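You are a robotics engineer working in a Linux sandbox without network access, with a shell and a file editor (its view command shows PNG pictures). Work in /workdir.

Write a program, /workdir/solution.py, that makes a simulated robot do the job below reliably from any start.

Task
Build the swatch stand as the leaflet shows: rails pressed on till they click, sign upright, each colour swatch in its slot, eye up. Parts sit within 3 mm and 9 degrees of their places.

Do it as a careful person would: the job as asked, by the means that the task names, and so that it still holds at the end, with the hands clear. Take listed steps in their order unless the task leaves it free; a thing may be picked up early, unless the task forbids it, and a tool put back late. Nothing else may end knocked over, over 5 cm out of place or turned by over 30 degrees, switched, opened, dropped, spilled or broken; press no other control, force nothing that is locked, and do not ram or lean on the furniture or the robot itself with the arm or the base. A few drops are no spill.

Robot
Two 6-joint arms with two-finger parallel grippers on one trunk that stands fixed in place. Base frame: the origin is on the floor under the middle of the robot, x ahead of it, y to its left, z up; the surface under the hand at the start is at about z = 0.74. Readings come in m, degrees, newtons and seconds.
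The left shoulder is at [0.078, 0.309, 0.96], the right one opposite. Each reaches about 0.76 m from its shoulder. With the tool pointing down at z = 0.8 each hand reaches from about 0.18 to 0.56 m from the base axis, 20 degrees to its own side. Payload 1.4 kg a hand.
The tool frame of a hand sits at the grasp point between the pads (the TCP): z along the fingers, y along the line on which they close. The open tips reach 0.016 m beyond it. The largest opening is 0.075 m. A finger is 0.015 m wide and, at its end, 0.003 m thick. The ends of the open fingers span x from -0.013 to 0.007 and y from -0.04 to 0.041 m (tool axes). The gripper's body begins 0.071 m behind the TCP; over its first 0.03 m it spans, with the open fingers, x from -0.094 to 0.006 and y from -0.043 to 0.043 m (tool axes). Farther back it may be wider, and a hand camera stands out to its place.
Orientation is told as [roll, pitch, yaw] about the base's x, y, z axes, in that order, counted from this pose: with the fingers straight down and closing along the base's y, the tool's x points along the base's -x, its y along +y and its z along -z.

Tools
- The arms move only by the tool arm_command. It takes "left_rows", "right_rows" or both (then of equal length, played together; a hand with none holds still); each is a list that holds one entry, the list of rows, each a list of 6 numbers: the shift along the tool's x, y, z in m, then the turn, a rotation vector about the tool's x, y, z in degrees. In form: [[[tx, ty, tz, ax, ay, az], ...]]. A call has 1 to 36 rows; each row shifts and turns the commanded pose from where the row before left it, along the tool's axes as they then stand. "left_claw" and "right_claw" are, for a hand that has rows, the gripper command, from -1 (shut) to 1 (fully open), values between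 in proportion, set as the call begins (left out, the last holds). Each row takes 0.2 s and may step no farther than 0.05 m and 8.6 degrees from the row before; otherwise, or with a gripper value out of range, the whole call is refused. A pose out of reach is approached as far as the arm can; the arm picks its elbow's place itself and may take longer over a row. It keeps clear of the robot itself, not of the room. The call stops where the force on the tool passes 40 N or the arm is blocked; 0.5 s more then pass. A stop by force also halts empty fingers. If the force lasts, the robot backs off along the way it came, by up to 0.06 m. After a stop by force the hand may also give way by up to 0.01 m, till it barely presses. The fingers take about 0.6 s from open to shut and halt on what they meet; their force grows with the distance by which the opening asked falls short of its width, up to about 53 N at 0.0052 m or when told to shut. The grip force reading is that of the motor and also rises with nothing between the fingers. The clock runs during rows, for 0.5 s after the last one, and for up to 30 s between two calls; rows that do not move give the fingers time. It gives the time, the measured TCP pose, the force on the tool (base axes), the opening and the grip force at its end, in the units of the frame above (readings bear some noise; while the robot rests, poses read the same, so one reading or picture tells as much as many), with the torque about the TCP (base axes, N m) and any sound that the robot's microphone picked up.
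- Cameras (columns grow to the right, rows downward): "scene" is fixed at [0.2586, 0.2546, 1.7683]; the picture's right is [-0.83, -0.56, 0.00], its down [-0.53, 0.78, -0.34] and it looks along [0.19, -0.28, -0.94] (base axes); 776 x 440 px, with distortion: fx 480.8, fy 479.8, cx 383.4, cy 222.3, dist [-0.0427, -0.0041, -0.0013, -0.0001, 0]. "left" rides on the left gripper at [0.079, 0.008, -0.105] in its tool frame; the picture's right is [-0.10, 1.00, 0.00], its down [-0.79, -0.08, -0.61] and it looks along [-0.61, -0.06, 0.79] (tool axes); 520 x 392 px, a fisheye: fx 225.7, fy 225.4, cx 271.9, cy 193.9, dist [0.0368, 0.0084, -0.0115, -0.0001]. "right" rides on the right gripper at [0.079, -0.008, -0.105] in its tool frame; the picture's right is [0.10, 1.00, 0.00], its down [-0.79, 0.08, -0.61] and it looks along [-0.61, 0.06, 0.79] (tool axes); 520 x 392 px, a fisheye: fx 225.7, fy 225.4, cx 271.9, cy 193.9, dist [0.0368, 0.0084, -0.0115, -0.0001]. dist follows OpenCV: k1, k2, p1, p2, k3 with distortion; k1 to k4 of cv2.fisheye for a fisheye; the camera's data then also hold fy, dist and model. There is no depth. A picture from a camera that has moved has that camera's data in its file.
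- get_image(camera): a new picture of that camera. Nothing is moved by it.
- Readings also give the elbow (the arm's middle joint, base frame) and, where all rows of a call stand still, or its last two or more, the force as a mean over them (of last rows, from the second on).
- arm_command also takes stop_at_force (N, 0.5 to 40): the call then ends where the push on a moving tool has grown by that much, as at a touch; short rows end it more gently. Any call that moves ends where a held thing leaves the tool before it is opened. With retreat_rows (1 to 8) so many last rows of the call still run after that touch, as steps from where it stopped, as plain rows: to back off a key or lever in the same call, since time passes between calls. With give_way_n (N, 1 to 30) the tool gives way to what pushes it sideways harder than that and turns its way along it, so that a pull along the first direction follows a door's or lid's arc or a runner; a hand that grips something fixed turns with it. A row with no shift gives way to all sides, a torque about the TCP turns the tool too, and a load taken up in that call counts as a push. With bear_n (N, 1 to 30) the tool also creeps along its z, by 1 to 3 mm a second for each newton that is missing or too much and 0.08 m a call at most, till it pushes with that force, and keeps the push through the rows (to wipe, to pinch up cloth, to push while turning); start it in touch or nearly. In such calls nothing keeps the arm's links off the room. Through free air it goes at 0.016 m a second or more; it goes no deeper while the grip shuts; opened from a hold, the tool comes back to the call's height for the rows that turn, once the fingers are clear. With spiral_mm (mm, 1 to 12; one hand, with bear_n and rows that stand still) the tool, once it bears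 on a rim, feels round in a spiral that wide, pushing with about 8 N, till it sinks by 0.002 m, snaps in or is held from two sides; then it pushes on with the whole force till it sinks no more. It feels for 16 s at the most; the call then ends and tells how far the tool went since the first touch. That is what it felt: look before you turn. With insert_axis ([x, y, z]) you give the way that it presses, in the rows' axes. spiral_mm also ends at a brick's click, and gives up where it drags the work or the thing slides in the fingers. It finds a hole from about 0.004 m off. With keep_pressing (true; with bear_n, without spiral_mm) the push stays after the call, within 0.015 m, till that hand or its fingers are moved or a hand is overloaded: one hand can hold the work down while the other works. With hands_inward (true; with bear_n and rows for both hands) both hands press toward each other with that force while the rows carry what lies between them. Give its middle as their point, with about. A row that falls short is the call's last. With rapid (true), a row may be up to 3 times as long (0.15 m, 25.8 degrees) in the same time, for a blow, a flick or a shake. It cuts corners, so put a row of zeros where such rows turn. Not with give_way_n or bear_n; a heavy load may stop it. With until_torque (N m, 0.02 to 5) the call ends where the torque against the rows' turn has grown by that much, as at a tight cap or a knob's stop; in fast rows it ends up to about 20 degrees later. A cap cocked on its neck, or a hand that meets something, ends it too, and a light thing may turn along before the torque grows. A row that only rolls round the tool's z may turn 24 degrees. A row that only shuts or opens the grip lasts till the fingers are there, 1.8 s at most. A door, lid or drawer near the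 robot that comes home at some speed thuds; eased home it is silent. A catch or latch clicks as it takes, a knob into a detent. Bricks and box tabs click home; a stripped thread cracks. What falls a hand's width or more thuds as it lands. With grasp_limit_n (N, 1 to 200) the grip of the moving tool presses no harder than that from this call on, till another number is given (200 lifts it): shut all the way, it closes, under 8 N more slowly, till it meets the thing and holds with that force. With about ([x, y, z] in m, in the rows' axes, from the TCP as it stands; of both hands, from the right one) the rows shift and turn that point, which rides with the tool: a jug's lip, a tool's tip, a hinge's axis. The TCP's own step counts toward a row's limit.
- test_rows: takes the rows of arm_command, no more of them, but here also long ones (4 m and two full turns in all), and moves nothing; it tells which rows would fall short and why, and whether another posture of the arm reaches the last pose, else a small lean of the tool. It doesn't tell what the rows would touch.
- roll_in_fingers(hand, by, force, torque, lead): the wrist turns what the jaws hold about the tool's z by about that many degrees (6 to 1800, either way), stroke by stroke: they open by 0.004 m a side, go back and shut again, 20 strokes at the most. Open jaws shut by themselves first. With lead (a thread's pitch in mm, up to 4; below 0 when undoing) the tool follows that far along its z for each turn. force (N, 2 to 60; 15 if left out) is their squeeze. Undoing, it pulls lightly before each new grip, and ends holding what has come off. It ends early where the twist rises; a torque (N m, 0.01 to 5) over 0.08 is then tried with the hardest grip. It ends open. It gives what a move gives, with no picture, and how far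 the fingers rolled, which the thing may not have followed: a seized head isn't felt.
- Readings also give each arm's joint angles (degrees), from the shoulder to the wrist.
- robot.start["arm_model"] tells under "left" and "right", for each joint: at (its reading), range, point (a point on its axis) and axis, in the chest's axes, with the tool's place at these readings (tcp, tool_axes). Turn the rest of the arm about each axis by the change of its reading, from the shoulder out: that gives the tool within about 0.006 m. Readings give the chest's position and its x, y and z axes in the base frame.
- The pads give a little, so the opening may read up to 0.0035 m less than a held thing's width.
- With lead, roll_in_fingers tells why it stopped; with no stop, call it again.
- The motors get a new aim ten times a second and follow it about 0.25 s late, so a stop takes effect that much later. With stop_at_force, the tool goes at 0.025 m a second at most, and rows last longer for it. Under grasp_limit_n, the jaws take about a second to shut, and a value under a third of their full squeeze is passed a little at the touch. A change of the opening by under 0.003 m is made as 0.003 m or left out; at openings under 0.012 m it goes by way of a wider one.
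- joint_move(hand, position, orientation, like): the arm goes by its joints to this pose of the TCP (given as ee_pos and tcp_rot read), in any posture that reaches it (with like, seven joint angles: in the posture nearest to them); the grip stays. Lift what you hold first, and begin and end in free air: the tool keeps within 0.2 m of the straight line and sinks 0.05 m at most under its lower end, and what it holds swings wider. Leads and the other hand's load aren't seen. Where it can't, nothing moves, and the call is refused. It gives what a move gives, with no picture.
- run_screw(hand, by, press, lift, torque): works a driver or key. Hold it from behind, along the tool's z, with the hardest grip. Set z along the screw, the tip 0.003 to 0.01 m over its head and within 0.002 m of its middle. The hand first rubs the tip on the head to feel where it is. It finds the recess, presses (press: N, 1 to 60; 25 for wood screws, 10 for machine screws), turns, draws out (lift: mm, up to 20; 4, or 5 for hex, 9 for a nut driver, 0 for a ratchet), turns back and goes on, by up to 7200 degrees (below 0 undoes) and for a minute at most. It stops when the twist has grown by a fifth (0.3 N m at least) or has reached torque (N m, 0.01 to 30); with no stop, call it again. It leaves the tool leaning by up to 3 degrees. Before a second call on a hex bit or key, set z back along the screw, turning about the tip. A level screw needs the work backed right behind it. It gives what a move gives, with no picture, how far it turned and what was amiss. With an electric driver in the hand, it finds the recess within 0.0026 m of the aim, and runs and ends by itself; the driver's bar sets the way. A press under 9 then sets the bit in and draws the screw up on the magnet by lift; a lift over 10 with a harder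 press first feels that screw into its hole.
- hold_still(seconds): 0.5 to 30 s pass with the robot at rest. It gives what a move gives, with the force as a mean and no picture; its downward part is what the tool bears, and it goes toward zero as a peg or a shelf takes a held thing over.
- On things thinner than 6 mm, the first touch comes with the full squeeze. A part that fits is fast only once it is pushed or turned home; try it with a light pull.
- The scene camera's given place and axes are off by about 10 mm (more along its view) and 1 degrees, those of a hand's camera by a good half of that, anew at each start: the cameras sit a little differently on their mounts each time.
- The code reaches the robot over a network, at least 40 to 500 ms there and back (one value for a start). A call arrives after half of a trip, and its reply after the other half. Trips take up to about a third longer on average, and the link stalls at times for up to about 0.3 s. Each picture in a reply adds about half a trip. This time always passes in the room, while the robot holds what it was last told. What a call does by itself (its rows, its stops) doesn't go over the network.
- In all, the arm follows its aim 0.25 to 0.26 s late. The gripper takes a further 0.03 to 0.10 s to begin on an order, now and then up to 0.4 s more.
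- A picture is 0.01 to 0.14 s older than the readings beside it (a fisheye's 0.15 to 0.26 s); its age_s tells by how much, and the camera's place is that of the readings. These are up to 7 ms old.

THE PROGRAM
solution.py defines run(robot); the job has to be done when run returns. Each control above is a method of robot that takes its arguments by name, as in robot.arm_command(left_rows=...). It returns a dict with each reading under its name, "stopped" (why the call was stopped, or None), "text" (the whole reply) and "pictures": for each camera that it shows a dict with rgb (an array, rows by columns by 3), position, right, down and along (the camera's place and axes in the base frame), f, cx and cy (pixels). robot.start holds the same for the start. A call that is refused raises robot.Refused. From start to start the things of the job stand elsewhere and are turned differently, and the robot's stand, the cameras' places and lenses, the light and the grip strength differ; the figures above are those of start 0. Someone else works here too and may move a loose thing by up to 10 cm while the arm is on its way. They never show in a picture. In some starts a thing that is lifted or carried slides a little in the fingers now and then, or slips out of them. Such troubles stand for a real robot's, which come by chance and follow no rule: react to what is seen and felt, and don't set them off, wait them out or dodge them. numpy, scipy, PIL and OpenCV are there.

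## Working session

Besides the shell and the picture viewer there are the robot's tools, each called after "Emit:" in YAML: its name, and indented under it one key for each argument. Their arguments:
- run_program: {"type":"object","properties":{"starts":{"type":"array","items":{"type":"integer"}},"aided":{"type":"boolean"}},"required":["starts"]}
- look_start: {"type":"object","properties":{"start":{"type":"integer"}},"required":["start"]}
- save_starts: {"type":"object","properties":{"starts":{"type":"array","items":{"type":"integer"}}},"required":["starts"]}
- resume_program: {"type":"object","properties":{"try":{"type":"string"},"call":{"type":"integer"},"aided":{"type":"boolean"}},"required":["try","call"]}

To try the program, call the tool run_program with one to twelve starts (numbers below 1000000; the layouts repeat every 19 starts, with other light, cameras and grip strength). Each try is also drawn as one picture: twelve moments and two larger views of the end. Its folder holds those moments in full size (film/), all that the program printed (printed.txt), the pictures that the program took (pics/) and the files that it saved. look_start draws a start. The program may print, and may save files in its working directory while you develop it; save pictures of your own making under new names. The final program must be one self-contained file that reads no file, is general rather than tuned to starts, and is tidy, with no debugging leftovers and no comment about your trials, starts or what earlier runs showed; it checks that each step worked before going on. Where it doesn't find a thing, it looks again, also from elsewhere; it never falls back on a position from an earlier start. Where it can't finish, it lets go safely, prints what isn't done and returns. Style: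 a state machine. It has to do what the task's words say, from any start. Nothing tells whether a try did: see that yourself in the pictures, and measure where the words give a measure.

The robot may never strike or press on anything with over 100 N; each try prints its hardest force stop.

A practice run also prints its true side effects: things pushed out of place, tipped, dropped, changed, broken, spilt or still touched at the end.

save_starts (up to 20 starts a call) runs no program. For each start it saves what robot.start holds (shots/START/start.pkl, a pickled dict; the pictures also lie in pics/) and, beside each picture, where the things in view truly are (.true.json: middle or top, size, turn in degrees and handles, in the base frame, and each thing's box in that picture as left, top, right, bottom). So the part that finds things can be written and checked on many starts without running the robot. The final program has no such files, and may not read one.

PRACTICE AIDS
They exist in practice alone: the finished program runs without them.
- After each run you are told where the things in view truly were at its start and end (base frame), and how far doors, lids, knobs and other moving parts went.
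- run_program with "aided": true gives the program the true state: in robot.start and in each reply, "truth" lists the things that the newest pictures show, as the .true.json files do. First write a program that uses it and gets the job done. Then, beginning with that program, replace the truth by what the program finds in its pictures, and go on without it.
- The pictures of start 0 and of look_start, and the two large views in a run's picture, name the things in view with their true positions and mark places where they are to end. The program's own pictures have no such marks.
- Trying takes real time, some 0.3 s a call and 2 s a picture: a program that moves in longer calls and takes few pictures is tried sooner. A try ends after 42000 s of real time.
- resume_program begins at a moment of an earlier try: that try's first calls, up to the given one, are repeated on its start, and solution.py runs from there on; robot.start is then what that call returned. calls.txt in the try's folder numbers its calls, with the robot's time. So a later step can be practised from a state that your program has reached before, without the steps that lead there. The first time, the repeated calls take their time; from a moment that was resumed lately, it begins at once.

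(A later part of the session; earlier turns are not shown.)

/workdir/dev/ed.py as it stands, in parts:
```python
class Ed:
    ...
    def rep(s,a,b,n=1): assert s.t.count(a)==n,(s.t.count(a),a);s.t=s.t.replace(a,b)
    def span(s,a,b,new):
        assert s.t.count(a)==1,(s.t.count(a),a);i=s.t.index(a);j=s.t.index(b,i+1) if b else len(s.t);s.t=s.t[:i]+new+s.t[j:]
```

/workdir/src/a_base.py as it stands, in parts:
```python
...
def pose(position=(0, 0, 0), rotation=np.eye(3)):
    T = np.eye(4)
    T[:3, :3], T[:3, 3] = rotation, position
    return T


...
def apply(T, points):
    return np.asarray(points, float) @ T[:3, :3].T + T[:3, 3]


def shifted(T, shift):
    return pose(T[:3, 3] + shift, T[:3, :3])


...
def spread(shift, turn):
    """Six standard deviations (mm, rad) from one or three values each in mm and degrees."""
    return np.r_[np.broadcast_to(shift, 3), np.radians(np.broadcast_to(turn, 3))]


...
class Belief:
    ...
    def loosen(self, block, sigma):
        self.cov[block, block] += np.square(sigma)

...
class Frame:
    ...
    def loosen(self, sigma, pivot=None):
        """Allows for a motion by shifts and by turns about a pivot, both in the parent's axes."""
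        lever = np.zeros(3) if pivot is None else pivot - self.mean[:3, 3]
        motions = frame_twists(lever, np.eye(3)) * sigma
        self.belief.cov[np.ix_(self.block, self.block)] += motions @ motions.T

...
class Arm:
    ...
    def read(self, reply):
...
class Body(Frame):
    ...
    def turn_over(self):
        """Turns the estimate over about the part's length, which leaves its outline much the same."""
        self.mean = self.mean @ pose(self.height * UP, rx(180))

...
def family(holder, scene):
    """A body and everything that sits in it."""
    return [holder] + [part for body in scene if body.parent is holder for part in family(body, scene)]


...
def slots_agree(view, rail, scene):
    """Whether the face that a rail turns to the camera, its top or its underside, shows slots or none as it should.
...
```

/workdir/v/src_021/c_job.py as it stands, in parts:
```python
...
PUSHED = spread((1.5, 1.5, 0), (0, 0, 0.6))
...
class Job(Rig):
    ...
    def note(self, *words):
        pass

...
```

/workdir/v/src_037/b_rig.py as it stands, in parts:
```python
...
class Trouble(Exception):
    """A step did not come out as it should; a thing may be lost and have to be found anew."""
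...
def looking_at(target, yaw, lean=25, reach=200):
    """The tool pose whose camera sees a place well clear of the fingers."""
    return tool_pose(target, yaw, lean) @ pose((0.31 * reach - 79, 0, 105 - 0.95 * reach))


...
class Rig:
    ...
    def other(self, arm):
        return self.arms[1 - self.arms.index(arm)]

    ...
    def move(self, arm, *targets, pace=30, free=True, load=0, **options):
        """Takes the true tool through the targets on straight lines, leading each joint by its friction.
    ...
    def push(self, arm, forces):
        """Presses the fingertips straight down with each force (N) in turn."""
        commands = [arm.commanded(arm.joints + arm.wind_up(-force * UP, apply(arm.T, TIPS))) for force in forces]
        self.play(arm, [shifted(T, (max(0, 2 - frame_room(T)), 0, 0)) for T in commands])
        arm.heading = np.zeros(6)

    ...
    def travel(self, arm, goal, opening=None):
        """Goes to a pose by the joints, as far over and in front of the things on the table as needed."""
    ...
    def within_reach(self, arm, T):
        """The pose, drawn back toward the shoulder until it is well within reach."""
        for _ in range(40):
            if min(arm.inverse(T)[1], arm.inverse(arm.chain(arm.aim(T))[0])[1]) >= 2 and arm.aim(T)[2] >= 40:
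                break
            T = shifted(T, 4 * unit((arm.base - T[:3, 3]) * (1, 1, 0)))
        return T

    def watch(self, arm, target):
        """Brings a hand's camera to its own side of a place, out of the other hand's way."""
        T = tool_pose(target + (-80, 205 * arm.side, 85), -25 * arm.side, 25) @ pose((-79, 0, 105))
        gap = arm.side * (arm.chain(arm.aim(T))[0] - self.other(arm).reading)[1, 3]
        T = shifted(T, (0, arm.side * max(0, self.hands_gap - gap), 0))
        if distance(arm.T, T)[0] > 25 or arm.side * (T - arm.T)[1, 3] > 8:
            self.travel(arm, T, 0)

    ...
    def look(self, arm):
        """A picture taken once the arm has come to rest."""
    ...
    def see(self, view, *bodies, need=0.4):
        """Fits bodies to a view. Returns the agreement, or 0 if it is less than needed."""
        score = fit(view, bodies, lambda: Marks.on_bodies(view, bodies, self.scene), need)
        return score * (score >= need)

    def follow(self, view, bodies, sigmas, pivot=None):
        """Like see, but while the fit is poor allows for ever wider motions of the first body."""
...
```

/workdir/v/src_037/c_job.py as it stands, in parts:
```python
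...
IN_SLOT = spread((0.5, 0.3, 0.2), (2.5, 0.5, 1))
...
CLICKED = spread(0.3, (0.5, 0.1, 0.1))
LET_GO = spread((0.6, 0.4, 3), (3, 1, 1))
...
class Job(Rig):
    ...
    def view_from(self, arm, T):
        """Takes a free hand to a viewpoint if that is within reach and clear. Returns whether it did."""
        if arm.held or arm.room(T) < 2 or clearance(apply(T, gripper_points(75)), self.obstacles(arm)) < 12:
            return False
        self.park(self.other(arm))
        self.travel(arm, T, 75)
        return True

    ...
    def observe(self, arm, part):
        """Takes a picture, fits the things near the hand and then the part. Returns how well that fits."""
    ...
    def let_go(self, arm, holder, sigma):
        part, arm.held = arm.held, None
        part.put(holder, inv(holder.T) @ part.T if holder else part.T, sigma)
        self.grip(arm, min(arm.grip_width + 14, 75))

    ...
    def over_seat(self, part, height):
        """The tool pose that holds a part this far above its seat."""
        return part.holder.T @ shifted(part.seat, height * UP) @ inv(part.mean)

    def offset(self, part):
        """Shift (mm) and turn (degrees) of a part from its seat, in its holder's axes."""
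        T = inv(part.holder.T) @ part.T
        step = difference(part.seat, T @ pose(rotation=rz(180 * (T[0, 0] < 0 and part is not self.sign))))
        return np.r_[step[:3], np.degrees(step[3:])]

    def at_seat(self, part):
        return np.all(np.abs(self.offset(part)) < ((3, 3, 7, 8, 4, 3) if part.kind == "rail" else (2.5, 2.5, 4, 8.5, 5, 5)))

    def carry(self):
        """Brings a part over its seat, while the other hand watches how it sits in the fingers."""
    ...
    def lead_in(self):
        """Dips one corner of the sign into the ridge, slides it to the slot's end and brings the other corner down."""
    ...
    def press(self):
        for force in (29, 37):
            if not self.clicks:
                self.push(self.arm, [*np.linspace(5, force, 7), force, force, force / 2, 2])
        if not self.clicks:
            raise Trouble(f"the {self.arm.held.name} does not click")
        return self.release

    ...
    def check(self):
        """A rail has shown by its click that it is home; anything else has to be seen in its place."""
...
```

View /workdir/v/a.png

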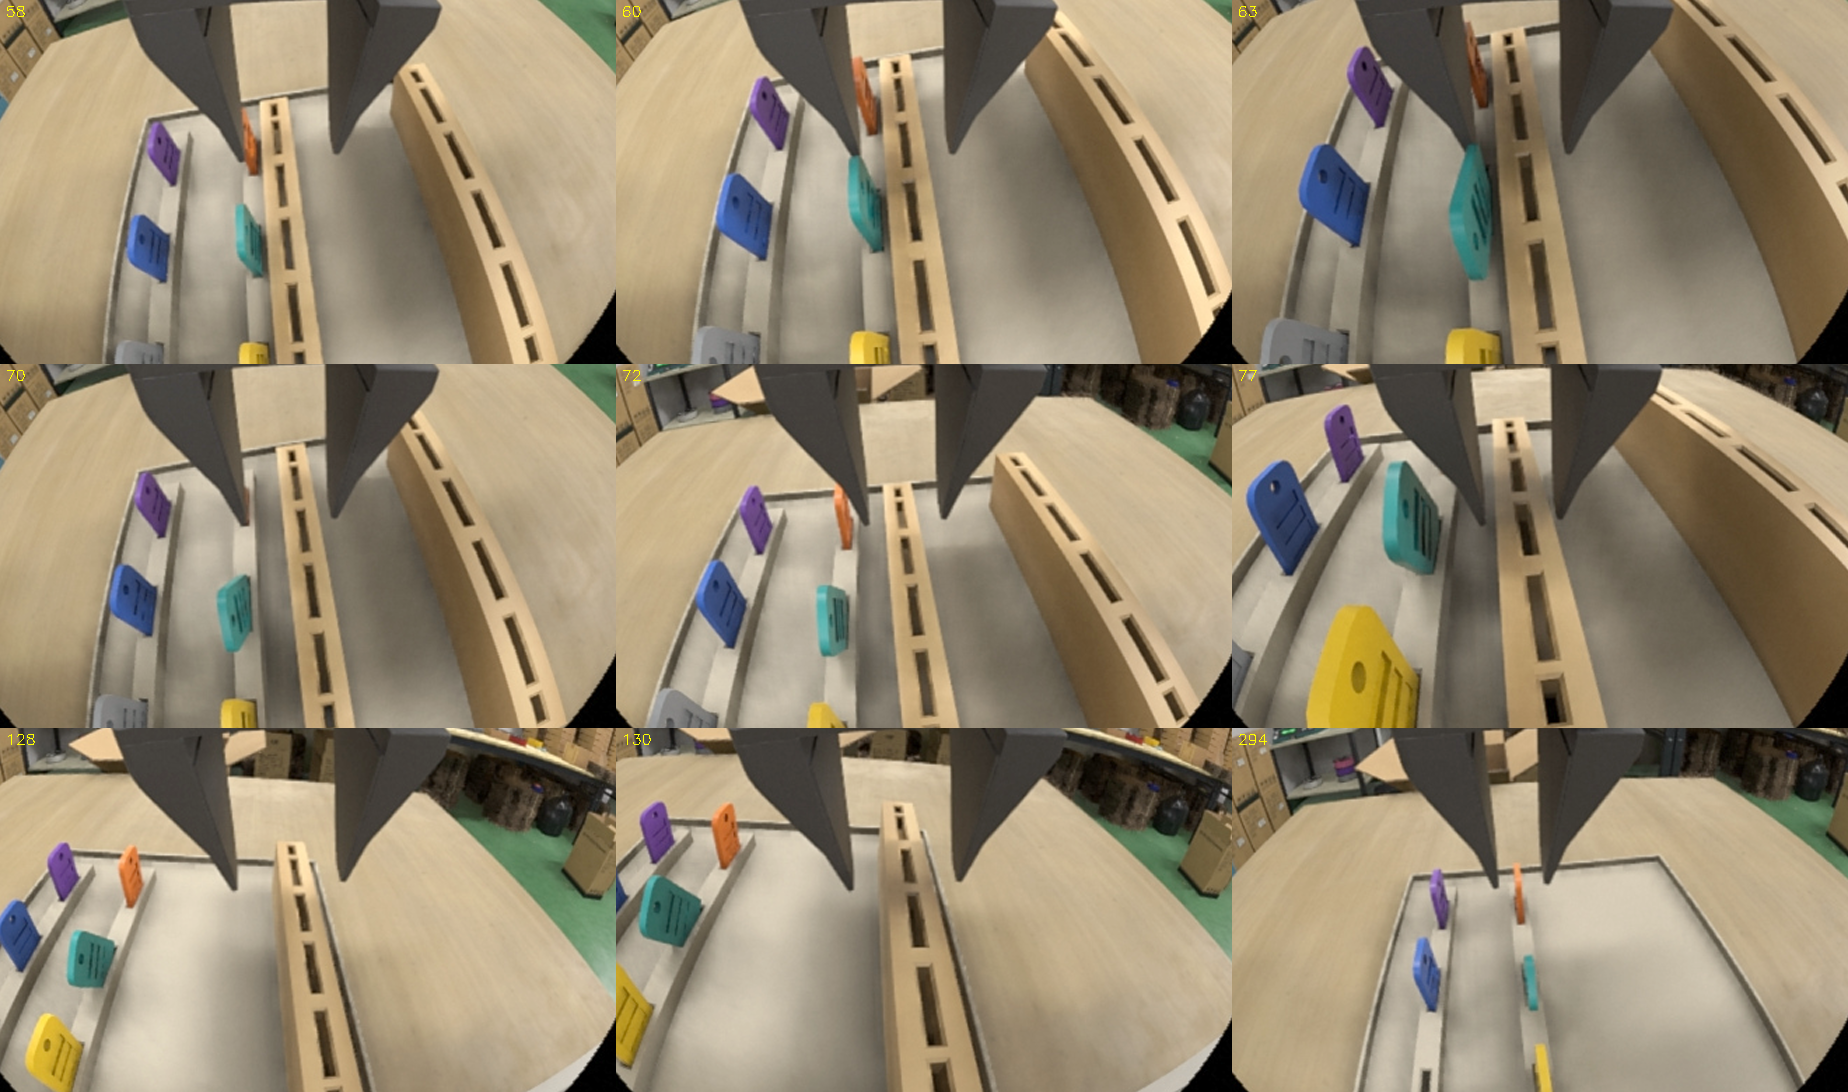

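```bash
cd /workdir; python3 - <<'E'
import glob,re,numpy as np
R=[]
for d in sorted(glob.glob('runs/029*')+glob.glob('runs/031*')+glob.glob('runs/037*')):
    name=None;last=None;n=0
    for l in open(d+'/say.txt'):
        if l.startswith('=='):
            n=l.split()[1]
            if l.split()[2] in('release','press') and last is not None: R.append((d[5:],n,name,last));last=None
        if '# grasp' in l: name=' '.join(l.split()[2:4])
        if '# in ' in l or '# felt' in l: last=np.array(re.findall(r'-?[\d.]+',l)[-6:],float)
for kind in('rail','swatch'):
    A=np.array([r[3] for r in R if kind in r[2]]);print(kind,len(A));print(np.percentile(A,[0,1,5,50,95,99,100],axis=0).round(1))
    for r in R:
        if kind in r[2] and np.abs(r[3][:2]).max()>3.5 and '235' not in r[0]: print(r)
E
```

```text
rail 113
[[-0.9 -2.5  1.  -0.5 -1.  -0.5]
 [-0.8 -2.3  1.2 -0.5 -0.8 -0.4]
 [-0.6 -1.2  1.6 -0.4 -0.7 -0.2]
 [ 0.4  0.5  2.4  0.1  0.   0. ]
 [ 2.9  8.9  5.1  0.7  0.2  0.2]
 [ 3.6  9.8  5.5  1.7  0.3  0.4]
 [ 3.8 10.4  5.5  1.8  0.5  0.6]]
('029_start221', '80', 'low rail', array([ 3.6,  0.4,  3.9,  0.3, -0.7, -0.3]))
('031_start236', '72', 'low rail', array([ 3.8,  0.5,  2.7,  0.2, -0.8,  0. ]))
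swatch 428
[[-1.7 -2.7 -3.4 -0.7 -1.  -0.6]
 [-1.3 -2.5 -1.  -0.5 -0.8 -0.4]
 [-0.9 -1.7 -0.4 -0.3 -0.6 -0.3]
 [ 0.3 -0.   0.8  0.  -0.   0. ]
 [ 2.4  1.5  2.7  0.4  0.3  0.3]
 [ 2.9  2.2  3.4  0.5  0.4  0.4]
 [ 5.5  2.8  4.4  0.6  0.5  0.7]]
('031_start245', '687', 'yellow swatch', array([ 3.6, -2.5, -0.3, -0.3, -0.3, -0.4]))
('037_start250', '336', 'teal swatch', array([ 5.5,  0.8,  2.2,  0.2, -1. , -0.2]))
```

```bash
cd /workdir; cat > /tmp/e1.py <<'E'
from ed import Ed
with Ed('c_job') as e:
    e.rep('LET_GO = spread((0.6, 0.4, 3), (3, 1, 1))\n','LET_GO = spread((0.6, 0.4, 3), (3, 1, 1))\nASKEW = spread((4, 0.4, 4), (3, 12, 1))\n')
    e.rep('''            return self.see(view, *family(part, self.scene))
        self.keep_track''','''            return self.follow(view, [part], (0, ASKEW) if part.parent is part.holder else (0,))
        self.keep_track''')
    e.span('    def carry(self):','    def lead_in(self):','''    def carry(self):
        """Brings a part over its seat and sees how it sits in the fingers. A hand sees its own swatch or sign
        edge-on, so for these the other hand watches too."""
        arm, part, self.placing = self.arm, self.arm.held, True
        if part is not self.sign and self.over_seat(part, 0)[0, 0] > 0:
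            part.mean = part.mean @ pose(rotation=rz(180))
        eyes = [arm] if part.kind == "rail" else [self.other(arm), arm]
        self.travel(arm, self.within_reach(arm, self.over_seat(part, part.depth + 55)))
        if part.kind != "rail":
            self.watch(eyes[0], apply(part.T, (0, 0, 20)))
        from_high = [self.observe(eye, part) for eye in eyes]
        if part.kind == "rail" and slots_agree(self.look(arm), part, self.scene) is False:
            part.turn_over()
            raise Trouble(f"the {part.name} is the other way up")
        self.move(arm, self.over_seat(part, part.depth + 15))
        from_low = [self.observe(eye, part) for eye in eyes]
        if not (from_high[0] or from_low[0]) and self.troubles < 2:
            raise Trouble(f"the {part.name} is not to be seen in the fingers")
        return self.lead_in if part is self.sign else self.insert

''')
    e.rep('''            self.note("felt", spot, self.offset(part))
        return self.press if part.kind == "rail" else self.release
''','''            self.note("felt", spot, self.offset(part))
        if np.abs(here[:2]).max() > 5:
            raise Trouble(f"the {part.name} has come down beside its seat")
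        return self.press
''')
    e.span('    def press(self):','    def check(self):','''    def press(self):
        """Presses a rail till it clicks, and a swatch lightly onto the floor of its slot."""
        arm, part = self.arm, self.arm.held
        if part.kind != "rail":
            self.push(arm, [1, 2, 3, 4])
            return self.release
        for force in (29, 37):
            if not self.clicks:
                self.push(arm, [*np.linspace(5, force, 7), force, force, force / 2, 2])
        if not self.clicks:
            raise Trouble(f"the {part.name} does not click")
        return self.release

    def release(self):
        arm, part = self.arm, self.arm.held
        self.plinth.loosen(PUSHED)
        self.note("pressed", self.offset(part))
        self.move(arm, shifted(arm.T, -max(self.offset(part)[2], 0) * UP), free=False)
        self.note("let go", self.offset(part))
        self.let_go(arm, part.holder, IN_SLOT)
        part.put(part.holder, part.seat, CLICKED if part.kind == "rail" else LET_GO)
        self.move(arm, shifted(arm.T, 45 * UP), pace=15)
        return self.check

    def viewpoints(self, place):
        """Takes a hand to one view of a place on the stand after the other, and yields that hand."""
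        left, right = self.arms
        self.watch(left, place)
        yield left
        for arm, yaw in ((left, -85), (left, -50), (right, 70), (left, -115)):
            if self.view_from(arm, looking_at(place, yaw, 25, 190)):
                yield arm

    def in_place(self, part):
        """Looks at a part until it is plainly seen in its place; if it never is, the clearest picture decides."""
        verdicts = []
        for arm in self.viewpoints(apply(part.holder.T @ part.seat, (part.height - 5) * UP)):
            part.put(part.holder, part.seat, LET_GO)
            seen = self.observe(arm, part)
            self.note("left", seen, self.offset(part))
            if seen > 0.6 and self.at_seat(part):
                return True
            verdicts.append((seen, seen and self.at_seat(part)))
        return max(verdicts)[1]

''')
with Ed('b_rig') as e:
    e.rep('score > max(best + 0.06, 0.35 + (shift + angle) / 80)','score > max(best + 0.06, 0.35 + min(shift + angle, 30) / 80)')
E
PYTHONPATH=dev python3 /tmp/e1.py; cat dev/ed.py; grep -n "def press" -A3 src/c_job.py
```

```text
class Ed:
    def __init__(s,n): s.p=f'/workdir/src/{n}.py';s.t=open(s.p).read()
    def __enter__(s): return s
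    def __exit__(s,e,*a):
        if not e: compile(s.t,s.p,'exec');open(s.p,'w').write(s.t)
    def rep(s,a,b,n=1): assert s.t.count(a)==n,(s.t.count(a),a);s.t=s.t.replace(a,b)
    def span(s,a,b,new):
        assert s.t.count(a)==1,(s.t.count(a),a);i=s.t.index(a);j=s.t.index(b,i+1) if b else len(s.t);s.t=s.t[:i]+new+s.t[j:]
686:    def press(self):
687-        """Presses a rail till it clicks, and a swatch lightly onto the floor of its slot."""
688-        arm, part = self.arm, self.arm.held
689-        if part.kind != "rail":
```

```bash
cd /workdir; python3 - <<'E'
import glob,re,numpy as np
for run in('029','031','037'):
  tot=0
  for d in sorted(glob.glob(f'runs/{run}*')):
    st=None;pics={};txt=open(d+'/say.txt').read().split('\n== ')
    for i,blk in enumerate(txt):
        if blk.split()[1]!='carry': continue
        P={}
        for m in re.finditer(r'see (\d+) (\w+) swatch ([\d.]+) (\w+) (\d+) d \[(.*?)\] \[(.*?)\]',blk):
            P.setdefault(int(m[1]),[]).append((m[2],float(m[3]),np.array(m[6].split(),float),np.array(m[7].split(),float)))
        ks=sorted(P)
        if len(ks)<4: continue
        tot+=1;row=[]
        for k in ks[0],ks[2]:
            best=(0,0,np.zeros(3),np.zeros(3))
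            for c in P[k]:
                if c[1]>=.4 and c[1]>best[1]+.06: best=c
            row.append((k,[c[1] for c in P[k]],best))
        if np.linalg.norm(row[1][2][2])>2.5 or np.linalg.norm(row[1][2][3])>3 or not row[0][2][1]:
            fel=re.findall(r'# in \[(.*?)\]',txt[i+1]) if i+1<len(txt) else ''
            print(d[5:],P[ks[0]][0][0],*[f'{k} {q} {b[2]} {b[3][1]}' for k,q,b in row],'in',fel and fel[0].split()[2])
  print(run,tot)
E
```

```text
029_start220 grey 206 [0.27, 0.72, 0.72] [-1.  -0.1 -4.6] -0.1 209 [0.76] [1.1 3.  4.4] -0.0 in 2.9
029_start222 grey 176 [0.77] [ 0.6  0.7 -2.5] -0.2 179 [0.86] [0.3 2.9 0. ] -0.0 in 8.4
029_start222 black 235 [0.89] [-1.  -3.2 -1.6] 0.0 238 [0.89] [-0.1 -2.4 -1.1] 0.2 in 1.7
029_start222 green 262 [0.86] [-0.5 -1.8 -2.3] -0.2 265 [0.75] [-0.3 -2.1 -1.8] 0.1 in 2.6
029_start225 black 258 [0.89] [-1.6 -2.7 -2.3] -0.3 261 [0.88] [-0.8 -2.5 -0.9] 0.0 in 1.5
029_start225 green 288 [0.87] [-2.2 -1.2 -3.7] -0.1 291 [0.68, 0.7, 0.69] [-1.3 -1.2 -2. ] 0.0 in 2.2
029_start225 blue 341 [0.9] [ 0.3  2.8 -1.1] 0.3 344 [0.83] [-0.1  2.7 -0.4] -0.0 in -0.2
029_start225 purple 367 [0.87] [ 0.7  3.3 -1.3] -0.1 370 [0.85] [ 0.4  2.8 -0.2] -0.4 in -0.1
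029_start225 red 392 [0.85] [-3.3 -1.  -5.5] -0.1 395 [0.76] [-0.9 -1.6 -2.5] 0.2 in 2.6
029_start225 orange 420 [0.89] [0.8 2.5 0.2] -0.2 423 [0.81] [0.7 2.8 0.3] -0.3 in -0.1
029_start226 green 287 [0.89] [-1.2 -3.4 -1.1] 0.2 290 [0.87] [-0.3 -2.7 -1.6] 0.0 in 6.8
029_start227 teal 321 [0.88] [ 2.1  2.9 -1.6] -0.2 324 [0.86] [ 1.6  2.7 -0.3] -0.5 in 9.4
029_start227 purple 378 [0.88] [ 4.6  2.3 -2.1] -0.3 381 [0.86] [ 1.1  2.6 -0.4] -0.2 in 8.4
029_start227 orange 434 [0.86] [ 3.   2.6 -1. ] -0.4 437 [0.82] [ 1.   2.8 -0.2] -0.2 in 8.5
029_start229 green 271 [0.89] [-1.2 -2.9 -2.2] 0.1 274 [0.84] [-0.1 -1.9 -1.7] -0.2 in 1.1
029_start231 red 399 [0.88] [ 0.1 -2.2 -2.3] -0.4 402 [0.86] [ 1.9 -1.9 -0.3] -0.4 in 0.1
029 145
031_start234 grey 162 [0.7, 0.74, 0.74] [ 3.   0.7 -3.4] -0.8 165 [0.85] [1.2 2.8 2.1] 0.1 in 7.6
031_start234 purple 322 [0.88] [ 2.7  3.  -1.9] -0.1 325 [0.85] [ 1.2  2.2 -0.5] -0.6 in 1.1
031_start235 black 239 [0.9] [ 0.6 -3.1 -0.8] -0.2 242 [0.9] [ 0.4 -2.3 -1.4] 0.0 in 1.2
031_start238 purple 339 [0.87] [ 1.6  3.1 -0.9] -0.3 342 [0.86] [ 0.9  2.7 -0.4] -0.5 in 8.8
031_start239 grey 189 [0.31, 0.76] [-0.9  0.9 -5.1] -0.5 192 [0.85] [1.4 4.2 4. ] -0.1 in -0.4
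031_start241 grey 179 [0.83] [ 0.3  0.7 -2.5] -0.1 182 [0.87] [0.9 2.8 0.9] 0.2 in 0.5
031_start241 teal 289 [0.79] [ 0.9  2.3 -1.2] -0.8 292 [0.84] [1.7 2.2 0.7] -0.4 in 1.
031_start241 red 370 [0.85] [-2.1 -0.6 -2.4] 0.1 373 [0.76] [-0.3 -1.7 -2. ] 0.1 in 10.4
031_start244 black 241 [0.89] [-2.3 -2.6 -2.3] -0.2 244 [0.88] [-0.7 -2.7 -0.8] 0.1 in 1.5
031_start244 green 270 [0.87] [-3.2 -1.5 -3.6] 0.7 273 [0.8] [-0.7 -1.8 -1.8] -0.0 in 3.8
031_start244 teal 296 [0.87] [1.  2.8 0. ] -0.1 299 [0.81] [ 0.   2.5 -0.1] -0.0 in 0.8
031_start244 blue 324 [0.89] [ 1.1  2.5 -0.8] 0.2 327 [0.82] [ 0.1  3.  -0.2] -0.2 in 0.1
031_start244 purple 353 [0.87] [ 1.8  2.5 -0.6] 0.1 356 [0.84] [ 0.   2.7 -0.5] -0.3 in 7.6
031_start244 red 383 [0.89] [-6.2 -1.3 -5.7] -0.1 386 [0.8] [-2.4 -2.1 -2.7] 0.7 in 2.8
031_start244 orange 412 [0.87] [0.2 2.1 0. ] -0.3 415 [0.86] [-0.7  2.6 -0.5] 0.2 in 0.9
031_start244 pink 468 [0.84] [-2.5 -2.2 -4.7] -0.3 471 [0.74] [-1.2 -1.9 -1.6] 0.2 in 2.2
031_start245 green 316 [0.87] [-0.7 -2.3 -0.9] 0.1 319 [0.89] [-0.4 -2.3 -1.2] -0.0 in 2.9
031_start245 yellow 1165 [0.66, 0.66, 0.66] [ 2.9 -0.9  1.5] -0.1 1168 [0.12, 0.4, 0.58] [ 0.8  0.6 22.4] 2.1 in 0.5
031 152
037_start201 white 162 [0.87] [-1.7  1.1 -0.7] -0.0 165 [0.81] [-1.4  2.6  0. ] 0.5 in 6.3
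037_start201 grey 189 [0.32, 0.71, 0.71] [-0.4  0.5 -6.2] 0.2 192 [0.71, 0.76, 0.74] [1.3 4.  3.1] -0.2 in 5.1
037_start201 brown 218 [0.63, 0.66, 0.69] [-1.3  0.6 -1.6] -0.6 221 [0.46, 0.46, 0.64] [-0.7  2.2 -8. ] 0.9 in 1.3
037_start225 black 242 [0.86] [-1.4 -2.8 -2.2] -0.1 245 [0.88] [-0.5 -2.8 -0.9] 0.2 in 1.
037_start225 green 271 [0.89] [-3.3 -2.4 -3.7] 0.4 274 [0.7, 0.7, 0.73] [-0.9 -1.8 -1.8] -0.1 in 2.6
037_start225 teal 297 [0.89] [ 0.7  1.2 -0.5] 0.3 300 [0.86] [ 0.2  3.2 -0.3] -0.2 in 0.6
037_start225 blue 322 [0.89] [ 0.7  2.7 -1. ] 0.1 325 [0.82] [ 0.1  2.8 -0.3] 0.1 in 0.7
037_start225 purple 347 [0.87] [-0.1  2.7 -0.9] -0.1 350 [0.86] [-0.1  2.7 -0.3] -0.3 in 0.1
037_start225 red 374 [0.87] [-4.6 -1.4 -4.6] -0.2 377 [0.77] [-1.8 -1.5 -2.5] 0.4 in 3.1
037_start225 pink 459 [0.84] [-3.5 -1.4 -4.3] -0.2 462 [0.76] [-1.5 -1.7 -1.3] 0.2 in 2.2
037_start227 teal 307 [0.87] [ 2.7  2.8 -1.2] 0.1 310 [0.87] [ 1.6  2.  -0.1] -0.7 in 0.8
037_start227 purple 361 [0.88] [ 2.4  2.7 -2. ] -0.1 364 [0.86] [ 0.8  2.2 -1. ] -0.4 in 8.8
037_start227 orange 415 [0.85] [ 4.3  2.6 -0.7] -0.1 418 [0.84] [ 1.   2.5 -0.3] -0.3 in 0.2
037_start227 yellow 444 [0.87] [ 1.4  2.2 -0.8] -0.2 447 [0.85] [ 0.5  2.5 -0.2] -0.1 in 8.2
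037_start244 black 237 [0.88] [-2.5 -2.3 -2.6] -0.1 240 [0.88] [-0.5 -2.6 -0.8] 0.0 in 1.4
037_start244 green 267 [0.87] [-2.8 -1.7 -2.5] 0.4 270 [0.83] [-0.9 -1.8 -1.9] 0.0 in 1.9
037_start244 teal 292 [0.86] [1.1 2.8 0.7] 0.0 295 [0.84] [0.1 2.5 0.2] -0.2 in 2.1
037_start244 red 375 [0.87] [-4.4 -0.8 -5.4] 0.1 378 [0.85] [-1.5 -2.3 -2.6] 0.3 in 4.6
037_start244 orange 405 [0.87] [1.5 1.6 0.4] -0.3 408 [0.84] [0.1 2.5 0.1] -0.0 in 0.9
037_start244 pink 461 [0.82] [-3.3 -2.  -5. ] -0.4 464 [0.75] [-1.1 -2.  -1.9] 0.2 in 8.6
037_start246 purple 352 [0.88] [ 3.2  3.5 -2. ] -0.3 355 [0.89] [ 1.1  2.8 -0.5] -0.1 in 1.
037_start246 orange 403 [0.88] [ 3.   4.3 -0.6] 0.2 406 [0.81] [ 1.   2.4 -0. ] -0.3 in 1.6
037_start246 yellow 431 [0.87] [ 2.4  3.7 -0.6] -0.1 434 [0.82] [1.2 2.6 0.2] -0.4 in 8.1
037_start247 green 255 [0.88] [ 0.3 -4.  -0.6] 0.3 258 [0.81] [ 0.3 -2.2 -1.3] -0.3 in 1.
037_start247 purple 335 [0.88] [ 2.1  2.6 -0.6] -0.2 338 [0.86] [ 1.   2.5 -0.8] -0.4 in 2.2
037_start249 grey 162 [0.43, 0.76] [-0.4  0.1 -4.6] -0.5 165 [0.83] [0.2 2.3 2.7] 0.3 in 6.7
037_start250 teal 305 [0.32, 0.31, 0.87] [6.3 5.2 5.8] -34.6 308 [0.34, 0.42, 0.86] [7.8 2.7 6. ] -32.6 in []
037_start250 teal 315 [0.34, 0.34, 0.87] [8.3 4.6 6.9] -33.8 318 [0.37, 0.34, 0.54] [2.4 0.6 4.8] -13.7 in []
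037_start250 teal 325 [0.38, 0.38, 0.46] [7.  8.6 8.4] -33.4 328 [0.46, 0.36, 0.88] [8.3 3.5 6.3] -32.9 in 11.3
037_start250 blue 421 [0.9] [ 1.2  3.4 -1.4] 0.1 424 [0.89] [ 0.2  2.6 -1.3] -0.3 in 12.5
037 135
```

```bash
cd /workdir; cp -r src v/src_038; cat solution.py; ls dev/resume.txt 2>&1
```

```text
import sys;sys.path.insert(0,'/workdir/dev')
from devw import run
ls: cannot access 'dev/resume.txt': No such file or directory
```

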